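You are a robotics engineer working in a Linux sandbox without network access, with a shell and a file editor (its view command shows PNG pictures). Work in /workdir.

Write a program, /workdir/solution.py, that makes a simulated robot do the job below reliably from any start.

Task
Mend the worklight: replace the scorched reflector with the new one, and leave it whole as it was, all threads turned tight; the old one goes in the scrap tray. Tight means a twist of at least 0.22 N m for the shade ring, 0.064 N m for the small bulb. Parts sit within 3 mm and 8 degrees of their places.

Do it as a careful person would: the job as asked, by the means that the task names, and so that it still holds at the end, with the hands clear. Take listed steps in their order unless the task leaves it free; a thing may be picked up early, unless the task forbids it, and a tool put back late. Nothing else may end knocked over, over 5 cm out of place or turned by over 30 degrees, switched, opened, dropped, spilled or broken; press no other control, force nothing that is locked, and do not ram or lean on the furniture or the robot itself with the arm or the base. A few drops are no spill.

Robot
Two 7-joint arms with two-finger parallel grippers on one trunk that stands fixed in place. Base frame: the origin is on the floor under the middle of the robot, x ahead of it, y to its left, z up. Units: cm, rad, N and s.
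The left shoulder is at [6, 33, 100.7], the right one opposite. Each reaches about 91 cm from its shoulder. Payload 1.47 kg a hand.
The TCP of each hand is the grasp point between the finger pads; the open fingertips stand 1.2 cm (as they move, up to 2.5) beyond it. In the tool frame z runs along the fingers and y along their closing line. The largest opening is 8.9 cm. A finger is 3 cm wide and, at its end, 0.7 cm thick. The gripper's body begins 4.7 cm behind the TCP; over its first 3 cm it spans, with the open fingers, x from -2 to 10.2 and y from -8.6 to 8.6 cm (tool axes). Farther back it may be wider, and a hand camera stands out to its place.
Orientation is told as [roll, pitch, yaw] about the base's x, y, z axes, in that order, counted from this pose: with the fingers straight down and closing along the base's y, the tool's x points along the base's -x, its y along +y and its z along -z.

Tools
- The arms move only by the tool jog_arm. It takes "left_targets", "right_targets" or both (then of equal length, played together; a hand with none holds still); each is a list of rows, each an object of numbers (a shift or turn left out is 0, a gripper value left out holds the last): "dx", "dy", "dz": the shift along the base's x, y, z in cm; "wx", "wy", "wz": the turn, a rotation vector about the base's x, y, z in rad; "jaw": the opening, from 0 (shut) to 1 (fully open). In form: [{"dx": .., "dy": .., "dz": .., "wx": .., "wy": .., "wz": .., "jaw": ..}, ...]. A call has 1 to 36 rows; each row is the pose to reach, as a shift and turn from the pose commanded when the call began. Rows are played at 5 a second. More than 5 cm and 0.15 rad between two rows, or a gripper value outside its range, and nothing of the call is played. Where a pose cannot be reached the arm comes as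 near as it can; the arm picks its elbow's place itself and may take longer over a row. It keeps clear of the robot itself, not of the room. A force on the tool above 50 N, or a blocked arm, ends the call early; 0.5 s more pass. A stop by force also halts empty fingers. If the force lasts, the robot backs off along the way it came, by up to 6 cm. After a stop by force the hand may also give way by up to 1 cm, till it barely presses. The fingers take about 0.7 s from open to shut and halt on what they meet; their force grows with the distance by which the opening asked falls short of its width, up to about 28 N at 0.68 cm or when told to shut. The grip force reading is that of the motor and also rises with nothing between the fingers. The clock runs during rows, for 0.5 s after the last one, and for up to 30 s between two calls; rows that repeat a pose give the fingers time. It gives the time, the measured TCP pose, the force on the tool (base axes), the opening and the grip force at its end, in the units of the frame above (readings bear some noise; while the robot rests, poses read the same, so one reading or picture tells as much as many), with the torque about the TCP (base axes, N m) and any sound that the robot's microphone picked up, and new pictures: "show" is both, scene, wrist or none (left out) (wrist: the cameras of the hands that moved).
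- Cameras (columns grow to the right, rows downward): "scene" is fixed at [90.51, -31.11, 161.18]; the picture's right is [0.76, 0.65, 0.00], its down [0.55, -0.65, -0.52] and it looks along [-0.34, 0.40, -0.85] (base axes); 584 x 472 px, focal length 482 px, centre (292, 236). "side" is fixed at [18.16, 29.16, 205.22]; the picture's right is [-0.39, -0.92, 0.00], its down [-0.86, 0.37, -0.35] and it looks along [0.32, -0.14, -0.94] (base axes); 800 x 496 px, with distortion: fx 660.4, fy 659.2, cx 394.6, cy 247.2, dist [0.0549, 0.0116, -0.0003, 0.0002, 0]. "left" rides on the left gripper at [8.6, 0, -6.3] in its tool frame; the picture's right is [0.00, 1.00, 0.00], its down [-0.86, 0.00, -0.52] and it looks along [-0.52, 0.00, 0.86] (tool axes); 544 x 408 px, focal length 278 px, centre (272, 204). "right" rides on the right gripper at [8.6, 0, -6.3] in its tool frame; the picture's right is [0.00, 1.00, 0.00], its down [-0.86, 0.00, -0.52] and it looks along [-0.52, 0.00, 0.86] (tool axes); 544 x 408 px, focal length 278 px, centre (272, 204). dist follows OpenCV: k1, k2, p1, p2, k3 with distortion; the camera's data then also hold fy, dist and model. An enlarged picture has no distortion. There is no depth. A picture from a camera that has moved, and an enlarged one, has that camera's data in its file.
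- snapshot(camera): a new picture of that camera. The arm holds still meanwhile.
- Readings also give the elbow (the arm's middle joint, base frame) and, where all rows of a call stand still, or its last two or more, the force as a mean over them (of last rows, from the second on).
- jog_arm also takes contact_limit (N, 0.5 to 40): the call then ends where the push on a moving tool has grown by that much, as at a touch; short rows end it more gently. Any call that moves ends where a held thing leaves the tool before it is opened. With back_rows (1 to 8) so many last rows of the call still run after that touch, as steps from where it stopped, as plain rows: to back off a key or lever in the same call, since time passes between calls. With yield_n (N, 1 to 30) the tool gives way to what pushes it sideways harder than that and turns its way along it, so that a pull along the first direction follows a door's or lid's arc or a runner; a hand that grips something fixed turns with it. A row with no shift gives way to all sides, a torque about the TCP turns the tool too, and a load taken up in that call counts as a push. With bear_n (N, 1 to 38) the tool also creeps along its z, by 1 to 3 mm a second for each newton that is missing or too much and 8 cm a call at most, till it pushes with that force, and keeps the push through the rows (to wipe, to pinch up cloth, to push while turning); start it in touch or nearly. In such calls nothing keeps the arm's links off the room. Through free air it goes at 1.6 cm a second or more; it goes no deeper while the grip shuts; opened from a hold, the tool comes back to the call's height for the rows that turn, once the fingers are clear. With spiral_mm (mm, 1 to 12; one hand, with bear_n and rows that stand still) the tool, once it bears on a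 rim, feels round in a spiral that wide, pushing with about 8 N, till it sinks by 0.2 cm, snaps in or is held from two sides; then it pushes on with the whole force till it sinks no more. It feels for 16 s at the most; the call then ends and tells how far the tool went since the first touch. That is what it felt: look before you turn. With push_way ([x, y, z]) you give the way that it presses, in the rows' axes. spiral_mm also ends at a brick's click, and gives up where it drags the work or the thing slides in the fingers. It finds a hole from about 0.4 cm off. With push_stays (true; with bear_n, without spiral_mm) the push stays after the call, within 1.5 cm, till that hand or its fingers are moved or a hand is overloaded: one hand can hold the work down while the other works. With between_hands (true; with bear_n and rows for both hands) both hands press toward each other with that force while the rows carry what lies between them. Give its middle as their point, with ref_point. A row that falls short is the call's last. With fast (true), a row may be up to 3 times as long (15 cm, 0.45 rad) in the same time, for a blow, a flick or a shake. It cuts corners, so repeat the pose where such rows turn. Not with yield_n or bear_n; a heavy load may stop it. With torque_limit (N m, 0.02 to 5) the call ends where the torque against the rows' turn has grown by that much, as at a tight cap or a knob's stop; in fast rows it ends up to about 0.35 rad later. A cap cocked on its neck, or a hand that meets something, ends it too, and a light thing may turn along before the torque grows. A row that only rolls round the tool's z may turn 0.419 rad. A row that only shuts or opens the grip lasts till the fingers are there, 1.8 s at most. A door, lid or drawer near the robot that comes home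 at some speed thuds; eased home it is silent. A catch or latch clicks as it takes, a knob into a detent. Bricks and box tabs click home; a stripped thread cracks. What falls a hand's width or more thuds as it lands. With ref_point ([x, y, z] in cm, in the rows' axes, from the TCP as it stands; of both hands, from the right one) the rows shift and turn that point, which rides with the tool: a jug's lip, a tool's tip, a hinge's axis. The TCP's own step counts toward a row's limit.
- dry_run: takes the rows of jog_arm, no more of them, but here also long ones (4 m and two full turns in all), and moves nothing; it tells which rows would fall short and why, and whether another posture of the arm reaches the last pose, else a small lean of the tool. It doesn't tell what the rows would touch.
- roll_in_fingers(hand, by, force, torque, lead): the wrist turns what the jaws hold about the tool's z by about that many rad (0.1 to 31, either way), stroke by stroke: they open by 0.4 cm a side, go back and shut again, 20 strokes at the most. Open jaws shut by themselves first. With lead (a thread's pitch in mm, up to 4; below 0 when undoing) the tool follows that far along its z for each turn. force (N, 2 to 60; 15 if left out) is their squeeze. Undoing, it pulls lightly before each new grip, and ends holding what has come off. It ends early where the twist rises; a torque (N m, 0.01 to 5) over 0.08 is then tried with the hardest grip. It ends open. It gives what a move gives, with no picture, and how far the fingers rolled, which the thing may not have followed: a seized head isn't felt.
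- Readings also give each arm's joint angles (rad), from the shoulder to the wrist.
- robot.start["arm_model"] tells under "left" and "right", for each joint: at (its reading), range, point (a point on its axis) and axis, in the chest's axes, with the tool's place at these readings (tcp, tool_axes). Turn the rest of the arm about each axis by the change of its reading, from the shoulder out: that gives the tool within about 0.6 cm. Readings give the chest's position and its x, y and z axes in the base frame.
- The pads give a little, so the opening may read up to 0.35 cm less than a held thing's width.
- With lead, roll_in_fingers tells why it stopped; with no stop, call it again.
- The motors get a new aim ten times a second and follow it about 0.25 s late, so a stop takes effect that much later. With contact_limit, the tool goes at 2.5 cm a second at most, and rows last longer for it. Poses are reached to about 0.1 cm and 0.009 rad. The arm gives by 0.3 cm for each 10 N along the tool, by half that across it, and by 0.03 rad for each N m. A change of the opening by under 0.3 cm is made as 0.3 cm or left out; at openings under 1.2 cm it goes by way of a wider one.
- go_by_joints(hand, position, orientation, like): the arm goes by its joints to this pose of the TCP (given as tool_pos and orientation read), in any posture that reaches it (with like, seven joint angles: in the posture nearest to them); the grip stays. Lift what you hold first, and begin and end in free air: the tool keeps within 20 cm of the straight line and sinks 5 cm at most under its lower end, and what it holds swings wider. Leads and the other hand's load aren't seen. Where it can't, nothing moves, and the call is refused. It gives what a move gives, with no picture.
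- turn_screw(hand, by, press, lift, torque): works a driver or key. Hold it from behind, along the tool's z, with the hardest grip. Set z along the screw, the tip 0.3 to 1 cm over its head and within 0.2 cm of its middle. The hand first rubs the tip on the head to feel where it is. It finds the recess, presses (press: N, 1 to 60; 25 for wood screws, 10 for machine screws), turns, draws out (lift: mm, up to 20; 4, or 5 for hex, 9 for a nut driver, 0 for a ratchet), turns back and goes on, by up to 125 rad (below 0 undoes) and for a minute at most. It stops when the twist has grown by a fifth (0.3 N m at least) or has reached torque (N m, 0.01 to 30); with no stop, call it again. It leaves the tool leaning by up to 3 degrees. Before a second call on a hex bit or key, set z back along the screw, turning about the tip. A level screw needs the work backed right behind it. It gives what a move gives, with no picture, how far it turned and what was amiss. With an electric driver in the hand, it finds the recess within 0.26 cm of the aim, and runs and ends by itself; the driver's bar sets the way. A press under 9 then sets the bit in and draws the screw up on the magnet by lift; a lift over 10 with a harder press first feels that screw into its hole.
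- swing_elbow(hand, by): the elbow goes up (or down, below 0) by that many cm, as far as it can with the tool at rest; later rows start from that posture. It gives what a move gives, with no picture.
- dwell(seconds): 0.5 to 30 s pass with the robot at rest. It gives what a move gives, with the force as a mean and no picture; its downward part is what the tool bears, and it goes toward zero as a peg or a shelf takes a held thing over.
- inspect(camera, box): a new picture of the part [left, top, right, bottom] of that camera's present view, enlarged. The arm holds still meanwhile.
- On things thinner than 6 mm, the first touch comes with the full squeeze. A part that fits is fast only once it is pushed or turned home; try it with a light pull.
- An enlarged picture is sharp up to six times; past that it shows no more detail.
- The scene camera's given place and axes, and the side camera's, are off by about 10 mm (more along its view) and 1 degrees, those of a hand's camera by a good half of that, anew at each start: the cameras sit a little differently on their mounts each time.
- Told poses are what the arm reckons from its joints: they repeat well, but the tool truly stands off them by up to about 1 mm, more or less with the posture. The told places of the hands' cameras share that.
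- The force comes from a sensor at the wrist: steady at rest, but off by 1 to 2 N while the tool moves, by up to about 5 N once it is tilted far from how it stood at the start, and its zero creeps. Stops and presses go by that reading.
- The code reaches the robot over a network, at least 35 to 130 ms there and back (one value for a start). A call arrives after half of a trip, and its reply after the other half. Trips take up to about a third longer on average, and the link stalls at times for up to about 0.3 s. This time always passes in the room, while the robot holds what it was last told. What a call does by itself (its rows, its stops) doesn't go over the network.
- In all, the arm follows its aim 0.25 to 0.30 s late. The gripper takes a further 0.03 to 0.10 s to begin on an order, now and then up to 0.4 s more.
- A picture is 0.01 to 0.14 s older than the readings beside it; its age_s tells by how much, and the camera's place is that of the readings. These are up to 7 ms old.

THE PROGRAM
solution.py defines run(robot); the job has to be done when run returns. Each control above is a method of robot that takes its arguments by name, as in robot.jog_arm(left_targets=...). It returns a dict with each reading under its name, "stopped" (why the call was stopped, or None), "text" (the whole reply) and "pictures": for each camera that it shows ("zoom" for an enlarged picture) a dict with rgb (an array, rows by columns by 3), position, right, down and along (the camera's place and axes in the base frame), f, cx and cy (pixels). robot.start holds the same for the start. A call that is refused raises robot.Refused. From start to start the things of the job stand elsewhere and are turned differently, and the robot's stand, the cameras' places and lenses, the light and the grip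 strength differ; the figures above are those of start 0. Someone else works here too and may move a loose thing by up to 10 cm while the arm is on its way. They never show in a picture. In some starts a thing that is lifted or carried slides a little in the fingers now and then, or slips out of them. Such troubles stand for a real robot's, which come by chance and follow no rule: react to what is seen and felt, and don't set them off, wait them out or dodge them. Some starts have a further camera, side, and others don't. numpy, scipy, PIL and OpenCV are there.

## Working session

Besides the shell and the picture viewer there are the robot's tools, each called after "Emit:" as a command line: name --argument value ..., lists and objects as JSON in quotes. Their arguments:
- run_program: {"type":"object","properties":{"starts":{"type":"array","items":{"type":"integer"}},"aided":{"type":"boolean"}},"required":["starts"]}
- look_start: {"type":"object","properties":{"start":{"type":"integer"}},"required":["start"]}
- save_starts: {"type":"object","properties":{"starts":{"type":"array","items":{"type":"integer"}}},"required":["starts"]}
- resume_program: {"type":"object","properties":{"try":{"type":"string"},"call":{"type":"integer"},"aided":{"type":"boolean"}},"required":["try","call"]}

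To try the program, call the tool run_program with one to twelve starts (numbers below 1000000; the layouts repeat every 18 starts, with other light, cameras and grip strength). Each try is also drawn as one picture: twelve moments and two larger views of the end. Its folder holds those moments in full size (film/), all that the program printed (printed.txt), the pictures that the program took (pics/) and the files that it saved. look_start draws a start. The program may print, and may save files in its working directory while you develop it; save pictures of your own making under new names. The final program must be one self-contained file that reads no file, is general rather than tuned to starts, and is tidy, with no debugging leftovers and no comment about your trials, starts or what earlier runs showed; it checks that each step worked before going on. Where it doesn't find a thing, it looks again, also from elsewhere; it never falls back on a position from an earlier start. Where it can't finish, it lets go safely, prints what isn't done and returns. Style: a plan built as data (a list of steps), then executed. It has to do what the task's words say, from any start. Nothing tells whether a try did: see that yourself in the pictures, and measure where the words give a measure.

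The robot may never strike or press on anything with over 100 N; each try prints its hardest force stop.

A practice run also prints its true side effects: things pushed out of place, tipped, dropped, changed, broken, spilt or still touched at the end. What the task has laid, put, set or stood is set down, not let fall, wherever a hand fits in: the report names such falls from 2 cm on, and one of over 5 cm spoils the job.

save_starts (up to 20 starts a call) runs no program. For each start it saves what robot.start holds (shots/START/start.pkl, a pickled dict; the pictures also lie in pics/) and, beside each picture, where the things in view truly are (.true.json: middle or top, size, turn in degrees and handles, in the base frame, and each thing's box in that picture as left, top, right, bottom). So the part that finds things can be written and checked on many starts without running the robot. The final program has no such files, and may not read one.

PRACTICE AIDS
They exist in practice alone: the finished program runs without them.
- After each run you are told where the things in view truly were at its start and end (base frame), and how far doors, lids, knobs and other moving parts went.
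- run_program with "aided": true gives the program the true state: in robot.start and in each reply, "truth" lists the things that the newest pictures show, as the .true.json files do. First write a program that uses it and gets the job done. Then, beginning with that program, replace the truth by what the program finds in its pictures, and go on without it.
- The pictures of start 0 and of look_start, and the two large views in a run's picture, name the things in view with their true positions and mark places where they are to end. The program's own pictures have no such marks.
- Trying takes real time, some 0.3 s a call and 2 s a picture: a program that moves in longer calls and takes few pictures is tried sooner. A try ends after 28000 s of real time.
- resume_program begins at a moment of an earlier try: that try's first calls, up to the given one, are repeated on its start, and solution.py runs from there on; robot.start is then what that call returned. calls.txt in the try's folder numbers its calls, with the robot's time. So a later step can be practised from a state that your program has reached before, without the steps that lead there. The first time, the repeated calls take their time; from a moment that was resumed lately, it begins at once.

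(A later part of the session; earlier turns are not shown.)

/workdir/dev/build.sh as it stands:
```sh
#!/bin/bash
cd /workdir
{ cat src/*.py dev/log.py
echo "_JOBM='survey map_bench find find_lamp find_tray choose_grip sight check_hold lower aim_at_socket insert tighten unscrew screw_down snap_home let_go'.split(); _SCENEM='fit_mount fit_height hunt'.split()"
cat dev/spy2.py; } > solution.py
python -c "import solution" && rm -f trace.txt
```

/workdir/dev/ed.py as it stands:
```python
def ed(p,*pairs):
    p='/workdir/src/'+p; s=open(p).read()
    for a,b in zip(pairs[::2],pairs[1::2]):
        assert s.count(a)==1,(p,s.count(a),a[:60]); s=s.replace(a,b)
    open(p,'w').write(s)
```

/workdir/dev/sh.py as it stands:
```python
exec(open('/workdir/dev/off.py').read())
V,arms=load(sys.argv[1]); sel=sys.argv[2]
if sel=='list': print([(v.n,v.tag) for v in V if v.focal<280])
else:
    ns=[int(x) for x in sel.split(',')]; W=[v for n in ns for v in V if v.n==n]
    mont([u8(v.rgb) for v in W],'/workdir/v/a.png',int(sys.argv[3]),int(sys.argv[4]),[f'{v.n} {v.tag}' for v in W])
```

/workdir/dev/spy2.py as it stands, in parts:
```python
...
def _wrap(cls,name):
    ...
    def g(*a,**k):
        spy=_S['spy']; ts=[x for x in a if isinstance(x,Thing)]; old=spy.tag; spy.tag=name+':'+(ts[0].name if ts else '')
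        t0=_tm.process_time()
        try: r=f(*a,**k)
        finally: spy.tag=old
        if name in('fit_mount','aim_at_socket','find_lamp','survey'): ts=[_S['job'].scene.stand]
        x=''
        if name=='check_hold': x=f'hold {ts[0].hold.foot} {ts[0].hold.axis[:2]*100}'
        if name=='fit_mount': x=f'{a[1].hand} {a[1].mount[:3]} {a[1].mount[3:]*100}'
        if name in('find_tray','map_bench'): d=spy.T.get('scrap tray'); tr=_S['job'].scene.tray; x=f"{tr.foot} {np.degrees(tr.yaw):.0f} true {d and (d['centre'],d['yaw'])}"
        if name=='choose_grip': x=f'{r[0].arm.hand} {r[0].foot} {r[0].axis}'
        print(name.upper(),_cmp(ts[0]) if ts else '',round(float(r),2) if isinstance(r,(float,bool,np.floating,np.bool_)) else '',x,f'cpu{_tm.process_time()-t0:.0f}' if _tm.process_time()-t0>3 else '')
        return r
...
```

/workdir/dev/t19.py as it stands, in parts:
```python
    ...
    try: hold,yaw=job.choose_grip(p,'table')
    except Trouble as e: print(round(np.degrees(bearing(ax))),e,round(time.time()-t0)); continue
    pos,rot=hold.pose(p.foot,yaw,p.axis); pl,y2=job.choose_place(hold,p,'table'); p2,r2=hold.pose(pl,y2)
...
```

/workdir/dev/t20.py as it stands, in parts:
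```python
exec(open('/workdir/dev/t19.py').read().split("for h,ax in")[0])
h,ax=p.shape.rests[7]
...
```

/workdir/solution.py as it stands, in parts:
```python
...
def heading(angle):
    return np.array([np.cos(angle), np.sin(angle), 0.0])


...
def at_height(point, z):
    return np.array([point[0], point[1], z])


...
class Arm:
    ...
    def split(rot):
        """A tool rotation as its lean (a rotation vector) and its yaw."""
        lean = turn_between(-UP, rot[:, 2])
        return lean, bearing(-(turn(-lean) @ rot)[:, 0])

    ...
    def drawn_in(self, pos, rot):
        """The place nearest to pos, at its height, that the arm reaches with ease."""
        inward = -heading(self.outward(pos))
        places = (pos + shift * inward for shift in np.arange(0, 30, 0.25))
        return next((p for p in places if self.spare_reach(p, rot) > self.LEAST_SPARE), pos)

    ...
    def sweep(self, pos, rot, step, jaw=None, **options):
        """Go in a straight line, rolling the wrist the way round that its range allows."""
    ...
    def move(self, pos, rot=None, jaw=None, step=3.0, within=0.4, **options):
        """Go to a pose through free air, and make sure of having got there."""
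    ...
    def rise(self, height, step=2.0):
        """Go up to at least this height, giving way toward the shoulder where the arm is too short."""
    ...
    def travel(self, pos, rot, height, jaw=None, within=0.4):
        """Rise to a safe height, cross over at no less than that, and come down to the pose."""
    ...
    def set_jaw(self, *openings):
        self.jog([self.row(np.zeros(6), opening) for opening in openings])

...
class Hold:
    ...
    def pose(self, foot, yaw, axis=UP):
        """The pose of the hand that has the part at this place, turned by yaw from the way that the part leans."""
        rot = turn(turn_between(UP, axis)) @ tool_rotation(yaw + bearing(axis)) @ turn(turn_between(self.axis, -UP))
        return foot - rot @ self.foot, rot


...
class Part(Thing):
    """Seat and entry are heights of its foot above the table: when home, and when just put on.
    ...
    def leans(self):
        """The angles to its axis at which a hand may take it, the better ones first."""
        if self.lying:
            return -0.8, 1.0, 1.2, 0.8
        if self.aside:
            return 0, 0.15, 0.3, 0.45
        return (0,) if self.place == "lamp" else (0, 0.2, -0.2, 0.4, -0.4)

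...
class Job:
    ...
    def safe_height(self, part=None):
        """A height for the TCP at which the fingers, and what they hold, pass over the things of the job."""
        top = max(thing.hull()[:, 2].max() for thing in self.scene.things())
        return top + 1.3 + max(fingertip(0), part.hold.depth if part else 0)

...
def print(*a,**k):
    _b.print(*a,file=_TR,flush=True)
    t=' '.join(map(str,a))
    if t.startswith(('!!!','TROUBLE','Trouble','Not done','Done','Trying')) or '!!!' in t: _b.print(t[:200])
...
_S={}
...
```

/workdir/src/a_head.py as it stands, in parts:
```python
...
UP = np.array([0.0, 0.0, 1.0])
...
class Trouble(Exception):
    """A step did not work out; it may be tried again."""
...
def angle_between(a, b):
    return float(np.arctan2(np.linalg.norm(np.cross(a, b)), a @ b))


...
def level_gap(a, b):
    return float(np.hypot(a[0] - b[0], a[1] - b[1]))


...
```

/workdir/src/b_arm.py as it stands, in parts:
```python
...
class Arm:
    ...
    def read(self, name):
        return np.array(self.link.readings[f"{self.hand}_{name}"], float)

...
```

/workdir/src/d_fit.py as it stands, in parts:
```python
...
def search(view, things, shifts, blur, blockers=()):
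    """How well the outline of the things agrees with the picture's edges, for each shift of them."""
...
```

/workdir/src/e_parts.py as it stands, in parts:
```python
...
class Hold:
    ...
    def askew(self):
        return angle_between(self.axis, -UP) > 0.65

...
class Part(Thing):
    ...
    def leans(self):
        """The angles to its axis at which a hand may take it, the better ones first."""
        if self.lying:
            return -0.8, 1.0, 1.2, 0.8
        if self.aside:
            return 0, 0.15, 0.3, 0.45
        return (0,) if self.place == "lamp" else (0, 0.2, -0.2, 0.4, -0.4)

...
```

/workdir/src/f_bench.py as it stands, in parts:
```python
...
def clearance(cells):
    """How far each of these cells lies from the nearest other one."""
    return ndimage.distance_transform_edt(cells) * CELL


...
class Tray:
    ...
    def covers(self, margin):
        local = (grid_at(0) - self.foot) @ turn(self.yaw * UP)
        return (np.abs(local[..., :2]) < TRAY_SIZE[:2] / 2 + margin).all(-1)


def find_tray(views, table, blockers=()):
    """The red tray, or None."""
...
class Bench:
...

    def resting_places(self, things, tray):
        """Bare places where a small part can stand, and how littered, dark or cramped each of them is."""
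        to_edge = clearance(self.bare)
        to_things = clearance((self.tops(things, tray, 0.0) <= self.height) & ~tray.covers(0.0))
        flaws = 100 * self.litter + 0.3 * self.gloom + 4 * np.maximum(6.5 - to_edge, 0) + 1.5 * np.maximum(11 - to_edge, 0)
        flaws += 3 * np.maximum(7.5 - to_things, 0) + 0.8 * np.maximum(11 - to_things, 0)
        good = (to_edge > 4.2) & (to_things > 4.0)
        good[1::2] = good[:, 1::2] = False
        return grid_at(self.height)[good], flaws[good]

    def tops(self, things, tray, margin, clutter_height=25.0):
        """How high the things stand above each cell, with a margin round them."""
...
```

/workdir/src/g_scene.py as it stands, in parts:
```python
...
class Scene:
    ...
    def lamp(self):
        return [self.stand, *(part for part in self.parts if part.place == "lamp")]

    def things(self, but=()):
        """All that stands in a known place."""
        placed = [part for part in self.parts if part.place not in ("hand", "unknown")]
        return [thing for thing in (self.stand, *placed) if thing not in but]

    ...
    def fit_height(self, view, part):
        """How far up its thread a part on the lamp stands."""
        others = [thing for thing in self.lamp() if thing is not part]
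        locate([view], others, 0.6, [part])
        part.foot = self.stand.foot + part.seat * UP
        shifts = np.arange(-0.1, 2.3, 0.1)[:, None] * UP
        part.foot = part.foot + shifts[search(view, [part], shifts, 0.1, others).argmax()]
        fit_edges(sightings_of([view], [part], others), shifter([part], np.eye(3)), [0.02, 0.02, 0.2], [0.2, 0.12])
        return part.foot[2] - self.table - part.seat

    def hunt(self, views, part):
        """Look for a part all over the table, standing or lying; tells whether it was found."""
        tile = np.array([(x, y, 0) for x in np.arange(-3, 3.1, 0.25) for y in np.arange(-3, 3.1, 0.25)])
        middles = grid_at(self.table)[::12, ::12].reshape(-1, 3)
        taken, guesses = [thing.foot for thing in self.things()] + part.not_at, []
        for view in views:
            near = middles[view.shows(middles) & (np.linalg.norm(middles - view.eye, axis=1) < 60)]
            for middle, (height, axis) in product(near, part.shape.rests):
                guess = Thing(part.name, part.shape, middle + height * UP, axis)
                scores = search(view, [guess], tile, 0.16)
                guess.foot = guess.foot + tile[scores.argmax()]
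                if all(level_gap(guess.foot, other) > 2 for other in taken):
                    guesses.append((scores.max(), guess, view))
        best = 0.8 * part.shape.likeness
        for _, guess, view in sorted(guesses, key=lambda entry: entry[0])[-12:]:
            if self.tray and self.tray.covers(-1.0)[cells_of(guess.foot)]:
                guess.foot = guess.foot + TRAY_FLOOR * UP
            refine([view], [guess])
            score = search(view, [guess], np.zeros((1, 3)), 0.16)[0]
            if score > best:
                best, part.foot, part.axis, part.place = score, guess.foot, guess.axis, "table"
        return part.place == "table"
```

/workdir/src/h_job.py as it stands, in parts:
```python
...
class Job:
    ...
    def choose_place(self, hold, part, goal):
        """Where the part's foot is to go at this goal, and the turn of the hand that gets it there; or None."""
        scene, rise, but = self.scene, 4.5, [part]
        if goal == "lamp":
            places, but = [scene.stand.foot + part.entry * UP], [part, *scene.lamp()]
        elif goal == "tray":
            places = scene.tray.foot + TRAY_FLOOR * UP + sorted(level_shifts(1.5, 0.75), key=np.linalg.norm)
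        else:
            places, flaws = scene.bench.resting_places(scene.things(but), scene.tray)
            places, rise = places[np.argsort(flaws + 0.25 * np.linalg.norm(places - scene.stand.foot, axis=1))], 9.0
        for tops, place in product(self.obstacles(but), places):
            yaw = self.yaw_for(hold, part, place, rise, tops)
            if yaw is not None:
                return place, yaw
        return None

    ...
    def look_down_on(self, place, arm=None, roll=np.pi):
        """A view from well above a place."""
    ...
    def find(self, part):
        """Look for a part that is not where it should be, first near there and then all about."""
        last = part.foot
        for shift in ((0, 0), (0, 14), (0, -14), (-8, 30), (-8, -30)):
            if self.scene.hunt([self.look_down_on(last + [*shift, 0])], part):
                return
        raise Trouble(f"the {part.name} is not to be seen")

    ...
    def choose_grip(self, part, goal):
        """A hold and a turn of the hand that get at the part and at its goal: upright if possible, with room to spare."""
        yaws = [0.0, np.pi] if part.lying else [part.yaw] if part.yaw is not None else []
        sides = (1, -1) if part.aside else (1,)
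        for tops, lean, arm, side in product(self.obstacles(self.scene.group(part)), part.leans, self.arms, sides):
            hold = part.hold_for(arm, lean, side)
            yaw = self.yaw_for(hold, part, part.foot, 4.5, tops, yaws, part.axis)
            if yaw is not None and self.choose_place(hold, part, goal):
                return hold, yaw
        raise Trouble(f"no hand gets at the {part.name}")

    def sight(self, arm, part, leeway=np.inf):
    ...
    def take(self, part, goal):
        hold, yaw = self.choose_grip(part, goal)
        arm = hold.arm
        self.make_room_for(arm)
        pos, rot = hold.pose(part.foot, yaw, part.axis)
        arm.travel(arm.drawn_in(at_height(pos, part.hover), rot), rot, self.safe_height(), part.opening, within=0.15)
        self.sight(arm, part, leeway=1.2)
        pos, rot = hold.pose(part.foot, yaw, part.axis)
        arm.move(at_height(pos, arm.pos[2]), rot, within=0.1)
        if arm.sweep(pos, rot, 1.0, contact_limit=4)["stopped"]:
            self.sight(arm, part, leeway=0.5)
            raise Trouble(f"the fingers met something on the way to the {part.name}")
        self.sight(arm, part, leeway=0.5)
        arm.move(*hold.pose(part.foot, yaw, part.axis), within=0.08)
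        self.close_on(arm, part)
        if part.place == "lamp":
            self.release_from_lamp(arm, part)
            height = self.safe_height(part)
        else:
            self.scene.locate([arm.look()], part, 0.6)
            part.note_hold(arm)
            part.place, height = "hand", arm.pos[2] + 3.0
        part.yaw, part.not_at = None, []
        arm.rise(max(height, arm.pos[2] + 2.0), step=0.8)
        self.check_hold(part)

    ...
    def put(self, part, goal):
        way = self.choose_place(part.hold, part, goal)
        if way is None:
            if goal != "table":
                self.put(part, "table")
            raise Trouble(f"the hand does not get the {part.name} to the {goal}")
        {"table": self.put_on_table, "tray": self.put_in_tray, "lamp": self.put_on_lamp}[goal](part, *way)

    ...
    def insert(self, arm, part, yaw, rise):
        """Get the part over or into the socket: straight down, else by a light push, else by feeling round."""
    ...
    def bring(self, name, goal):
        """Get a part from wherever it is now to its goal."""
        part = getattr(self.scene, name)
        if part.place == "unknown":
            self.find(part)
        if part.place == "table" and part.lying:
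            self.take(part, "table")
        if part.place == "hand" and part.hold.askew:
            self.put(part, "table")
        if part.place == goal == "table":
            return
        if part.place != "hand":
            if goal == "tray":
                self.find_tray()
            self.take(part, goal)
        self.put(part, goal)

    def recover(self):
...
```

```bash
cd /workdir && grep -n -B9 -A14 'Trouble' runs/038_start86/trace.txt | sed 's/  */ /g' | cut -c1-230; python dev/sh.py 038_start122 186,192 2 600
```

```text
289- #283 jog_ l t726 [57.14, -4.15, 91.6] [-0.002, -0.005, 2.517] F [0.2, -0.2, 0.3] T 0.01 w 7.04 j7 0.129 
290- #284 jog_ l t730 [56.98, -4.07, 83.56] [-0.002, 0.002, 2.515] F [0.0, 0.0, 0.1] T 0.01 w 7.04 j7 0.15 {'contact_limit': 5} 
291-SIGHT wire guar@[57.07 -4.12 72.02] table err[-0.13 -0.12 0.04] tilt 0/0 
292- #286 jog_ l t731 [57.11, -4.16, 83.63] [-0.002, 0.004, 2.515] F [-0.1, -0.1, 0.1] T 0.01 w 7.04 j7 0.15 
293- #287 jog_ l t734 [57.04, -4.09, 76.54] [0.003, -0.002, 2.512] F [0.0, -0.3, 0.2] T 0.01 w 7.04 j7 0.159 {'contact_limit': 4} 
294-SIGHT wire guar@[56.97 -4.04 72.02] table err[-0.23 -0.04 0.04] tilt 0/0 
295- #289 jog_ l t735 [57.02, -4.06, 76.64] [0.003, -0.002, 2.512] F [0.0, -0.1, 0.1] T 0.01 w 7.04 j7 0.159 
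296- #290 jog_ l t737 [57.02, -4.06, 76.64] [0.003, -0.002, 2.512] F [-0.09, -0.12, 0.16] T 0.0 w 5.24 j7 0.159 
297- #292 jog_ l t740 [56.99, -4.07, 79.62] [0.003, -0.002, 2.512] F [-0.2, 0.1, -0.4] T 0.01 w 4.72 j7 0.15 
298:Trouble: the wire guard is not in the hand as it should be.
299-TRUTH worklight [54.1, 15.4, 77.3] t0 y-102.0 | scorched [62.4, -24.9, 73.9] t0 y-137.0 | new refle [54.1, 15.6, 81.9] t0 y-37.0 | shade rin [54.1, 15.4, 81.5] t0 y-135.0 | small bul [54.1, 15.4, 84.3] t0 y-130.0 | wire guar [
300- #295 jog_ l t741 [56.98, -4.07, 79.61] [0.003, -0.002, 2.512] F [-0.15, -0.01, -0.04] T 0.01 w 6.24 j7 0.15 
301- #296 jog_ l t745 [56.98, -4.09, 91.63] [0.003, -0.003, 2.51] F [-0.3, -0.1, -0.1] T 0.01 w 6.24 j7 0.115 
302- #297 jog_ l t746 [56.99, -4.08, 98.0] [0.003, -0.002, 2.512] F [-0.2, 0.0, -0.5] T 0.0 w 6.24 j7 0.101 
303- #298 jog_ l t751 [55.98, 54.98, 101.13] [0.0, 0.004, -2.725] F [0.1, -0.3, 0.2] T 0.01 w 6.24 j7 -0.019 
304- #299 jog_ r t755 [56.1, -4.58, 95.93] [-0.002, 0.541, -2.627] F [-0.7, -1.3, -0.1] T 0.03 w 8.88 j7 -0.056 
305-HUNT wire guar@[57.09 -4.27 72.02] table err[-0.11 -0.17 0.04] tilt 0/0 1.0 cpu102
306-FIND wire guar@[57.09 -4.27 72.02] table err[-0.11 -0.17 0.04] tilt 0/0 cpu103
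307-CHOOSE_GRIP wire guar@[57.09 -4.27 72.02] table err[-0.11 -0.17 0.04] tilt 0/0 left [0. 0. 4.6] [ 0. 0. -1.] 
308- #301 jog_ r t786 [56.11, -4.59, 98.12] [-0.003, 0.543, -2.625] F [-0.6, -0.5, 0.0] T -0.02 w 8.88 j7 -0.033 
309- #302 jog_ r t790 [56.01, -54.94, 101.01] [0.002, 0.0, 2.73] F [0.1, -0.3, 0.3] T -0.02 w 8.88 j7 -0.204 
310- #303 jog_ l t794 [57.08, -1.45, 92.05] [-0.005, -0.002, 2.559] F [0.3, 0.1, 0.1] T 0.01 w 7.04 j7 0.134 
311- #304 jog_ l t795 [57.05, -4.36, 91.58] [-0.003, -0.002, 2.511] F [-0.2, -0.4, 0.2] T 0.01 w 7.04 j7 0.131 
312- #305 jog_ l t799 [57.11, -4.24, 83.57] [-0.003, 0.0, 2.511] F [-0.1, 0.1, 0.3] T 0.01 w 7.04 j7 0.152 {'contact_limit': 5} 
```

View /workdir/v/a.png

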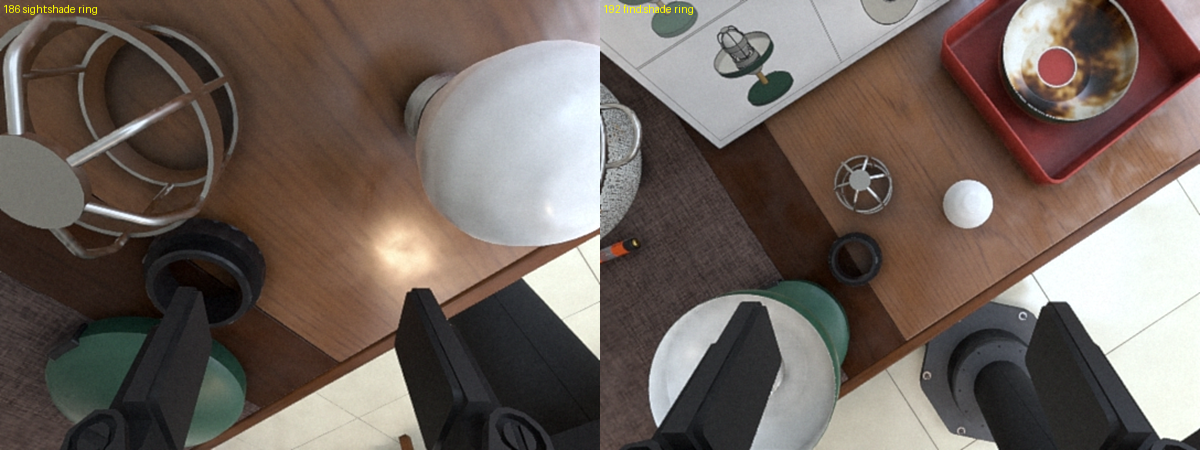

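```bash
cd /workdir && python - <<'EOF'
import sys; sys.path.insert(0,'dev')
from ed import ed
ed('f_bench.py','''    def resting_places(self, things, tray):
        """Bare places where a small part can stand, and how littered, dark or cramped each of them is."""
        to_edge = clearance(self.bare)
        to_things = clearance((self.tops(things, tray, 0.0) <= self.height) & ~tray.covers(0.0))
        flaws = 100 * self.litter + 0.3 * self.gloom + 4 * np.maximum(6.5 - to_edge, 0) + 1.5 * np.maximum(11 - to_edge, 0)
        flaws += 3 * np.maximum(7.5 - to_things, 0) + 0.8 * np.maximum(11 - to_things, 0)
        good = (to_edge > 4.2) & (to_things > 4.0)
''','''    def resting_places(self, radius, things, tray):
        """Bare places where a part of this radius can stand, and how littered, dark or cramped each of them is."""
        to_edge = clearance(self.bare) - radius
        to_things = clearance((self.tops(things, tray, 0.0) <= self.height) & ~tray.covers(0.0)) - radius
        flaws = 100 * self.litter + 0.3 * self.gloom
        flaws += 4 * np.maximum(4 - to_edge, 0) + 1.5 * np.maximum(8.5 - to_edge, 0)
        flaws += 3 * np.maximum(5 - to_things, 0) + 0.8 * np.maximum(9.5 - to_things, 0)
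        good = (to_edge > 1.5) & (to_things > 1.3)
''')
ed('e_parts.py','(0, 0.2, -0.2, 0.4, -0.4)','(0, 0.2, -0.2, 0.4, -0.4, 0.6, -0.6)',
'angle_between(self.axis, -UP) > 0.65','angle_between(self.axis, -UP) > 0.55')
ed('g_scene.py','''        part.foot = self.stand.foot + part.seat * UP
        shifts''','''        part.foot, part.axis = self.stand.foot + part.seat * UP, UP
        shifts''','''    def hunt(self, views, part):''','''    def spot_on_lamp(self, view, part):
        """Look whether a part has dropped onto the socket; tells whether it has."""
        self.fit_height(view, part)
        if search(view, [part], np.zeros((1, 3)), 0.13, self.lamp())[0] > 1.1 * part.shape.likeness:
            part.place = "lamp"
        return part.place == "lamp"

    def hunt(self, views, part):''')
ed('h_job.py','scene.bench.resting_places(scene.things(but), scene.tray)','scene.bench.resting_places(part.shape.radius, scene.things(but), scene.tray)',
'''        last = part.foot
        for shift in ((0, 0), (0, 14), (0, -14), (-8, 30), (-8, -30)):
            if self.scene.hunt([self.look_down_on(last + [*shift, 0])], part):
                return
''','''        scene, last = self.scene, part.foot
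        if level_gap(last, scene.stand.foot) < 7 and scene.spot_on_lamp(self.look_down_on(scene.stand.foot), part):
            return
        part.foot = last
        for shift in ((0, 0), (0, 14), (0, -14), (-8, 30), (-8, -30)):
            if scene.hunt([self.look_down_on(last + [*shift, 0])], part):
                return
''',
'''at its goal: upright if possible, with room to spare."""''','''at its goal, as upright as may be; or None."""''',
'''                return hold, yaw
        raise Trouble(f"no hand gets at the {part.name}")
''','''                return hold, yaw
        return None
''',
'''        hold, yaw = self.choose_grip(part, goal)
        arm = hold.arm
''','''        grip = self.choose_grip(part, goal)
        if grip is None:
            raise Trouble(f"no hand gets at the {part.name}")
        hold, yaw = grip
        arm = hold.arm
''',
'''        if part.place == "unknown":
            self.find(part)
        if part.place == "table" and part.lying:
            self.take(part, "table")
        if part.place == "hand" and part.hold.askew:
            self.put(part, "table")
        if part.place == goal == "table":
            return
        if part.place != "hand":
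            if goal == "tray":
                self.find_tray()
            self.take(part, goal)
        self.put(part, goal)
''','''        for other in self.scene.parts:
            if other.place == "hand" and (other is not part or other.hold.askew):
                self.put(other, "table")
        if part.place == "unknown":
            self.find(part)
        if part.place == "table":
            self.make_ready(part, goal)
            if goal == "table":
                return
        if part.place != "hand":
            if goal == "tray":
                self.find_tray()
            self.take(part, goal)
        self.put(part, goal)

    def make_ready(self, part, goal):
        """Stand a part that lies or is hemmed in on a better place; if need be, first clear its neighbours away."""
        near = [other for other in self.scene.parts if other.place == "table" and level_gap(other.foot, part.foot) < 20]
        near.sort(key=lambda other: level_gap(other.foot, part.foot))
        for other in [*near, part]:
            if not part.lying and self.choose_grip(part, goal):
                return
            if self.choose_grip(other, "table"):
                self.take(other, "table")
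                self.put(other, "table")
''')
s=open('dev/spy2.py').read().replace("if name=='choose_grip': x=","if name=='choose_grip' and r: x=");open('dev/spy2.py','w').write(s)
s=open('dev/t19.py').read().replace("except Trouble as e: print","except TypeError as e: print");open('dev/t19.py','w').write(s)
EOF
sed -i 's/fit_mount fit_height hunt/fit_mount fit_height hunt spot_on_lamp/' dev/build.sh; sed -i 's/screw_down snap_home let_go/screw_down snap_home let_go make_ready/' dev/build.sh
python dev/t16.py $(ls runs | grep 038 | tr '\n' ',' | sed 's/,$//')
```

```text
038_start110 l[70. 19.] 0.060 l[65. 49.] 0.069 l[65. 42.] 0.050 9.3
038_start113 l[76. 25.] 0.059 l[66. -5.] 0.048 l[76. 47.] 0.065 27.5
038_start115 l[70. 44.] 0.056 l[75. 17.] 0.069 l[73. 36.] 0.062 9.3
038_start116 l[61. -9.] 0.048 l[61. 42.] 0.052 l[62. 18.] 0.058 12.2
038_start118 r[ 70. -18.] 0.035 r[ 71. -57.] 0.046 r[ 65. -66.] 0.048 10.5
038_start119 l[63. -8.] 0.044 l[63. 12.] 0.063 l[62. 37.] 0.059 8.8
038_start120 r[ 59. -13.] 0.042 r[ 50. -13.] 0.029 r[ 54. -57.] 0.032 8.6
038_start121 r[67.  4.] 0.086 r[ 68. -58.] 0.035 r[ 61. -65.] 0.048 9.5
038_start122 l[64. -1.] 0.041 l[56. -7.] 0.048 l[56.  1.] 0.051 9.5
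038_start123 r[64.  4.] 0.076 r[ 72. -58.] 0.031 r[ 60. -58.] 0.035 8.1
038_start76 r[59.  6.] 0.075 r[ 55. -18.] 0.046 r[ 53. -57.] 0.041 8.1
038_start86 l[57. -3.] 0.059 l[65.  2.] 0.064 l[58. 52.] 0.057 9.8
```

```bash
cd /workdir && cat > dev/faults.py <<'EOF'

# ---- development: injected faults, chosen by layout
_LAY={(49.5,-5.9):4,(67.2,-12.6):13,(64.1,-14.4):15,(72.0,12.4):5,(54.1,15.4):14,(61.9,7.0):2,(64.6,5.7):7,(57.2,4.5):8,(64.0,-6.4):10,(55.0,1.6):11,(50.5,-0.1):12}
_done=set()
def _lay():
    f=_S['job'].scene.stand.foot; k=min(_LAY,key=lambda p: level_gap(p,f))
    return _LAY[k] if level_gap(k,f)<1.2 else -1
def _once(table,kind,part):
    if _FAULTS.get(_lay(),('',))[0]==kind and part.name.split()[0] in _FAULTS[_lay()][1] and (kind,part.name) not in _done:
        _done.add((kind,part.name)); print('!!! FAULT',kind,part.name); return True
def _drop(arm):
    w=arm.width+1.2; arm.set_jaw(w,w,w); arm.set_jaw(0,0,0,0)
def _hook(name,before=None,after=None):
    f=getattr(Job,name)
    def g(self,*a,**k):
        if before: before(self,*a,**k)
        r=f(self,*a,**k)
        if after: after(self,*a,**k)
        return r
    setattr(Job,name,g)
def _low(self,arm,part):
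    if _once(0,'low',part): arm.sweep(arm.pos+2*UP,arm.rot,.8); _drop(arm)
def _high(self,part):
    if _once(0,'high',part): _drop(part.hold.arm)
def _ins(self,arm,part,yaw,rise):
    if _once(0,'insert',part):
        pos,rot=part.hold.pose(self.scene.stand.foot+part.entry*UP,yaw); arm.travel(pos+rise*UP,rot,self.safe_height(part),within=.15); _drop(arm)
def _carry(self,part,foot,yaw,rise):
    if foot[2]<75 and _once(0,'carry',part):
        arm=part.hold.arm; pos,rot=part.hold.pose(foot,yaw); arm.move(arm.drawn_in(at_height(pos,arm.pos[2]),rot),rot); _drop(arm)
def _topple(self,part,foot,yaw):
    if _once(0,'topple',part):
        arm=min(self.arms,key=lambda a: level_gap(a.pos,foot)); d=heading(_FAULTS[_lay()][2])
        arm.set_jaw(0,0,0); p=foot-5*d+(2.36+5.3)*UP
        arm.travel(p,arm.rot,self.safe_height()); arm.sweep(p+6.3*d,arm.rot,.7); arm.rise(self.safe_height()); arm.set_jaw(7,7,7)
_hook('release_from_lamp',after=_low); _hook('check_hold',before=_high); _hook('insert',before=_ins); _hook('lower',before=_carry); _hook('put_on_table',after=_topple)
_leans=Part.leans.fget
def _l(self):
    f=_FAULTS.get(_lay(),('',)); L=_leans(self)
    return (f[1],*L) if f[0]=='lean' and self.place=='table' and not self.lying and not self.aside else L
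Part.leans=property(_l)
EOF
cat > dev/buildf.sh <<'EOF'
#!/bin/bash
cd /workdir; dev/build.sh; cat dev/faults.py >> solution.py; echo "_FAULTS=$1" >> solution.py; python -c "import solution" && rm -f trace.txt
EOF
chmod +x dev/buildf.sh
dev/buildf.sh "{4:('topple','small',0.8),13:('topple','wire',1.9),15:('topple','small',-1.57),5:('lean',0.4),2:('lean',-0.6),7:('low','wire small shade scorched'),8:('high','wire shade scorched'),10:('insert','new shade small wire'),11:('carry','shade wire'),12:('carry','scorched')}"; echo built
```

```text
built
```

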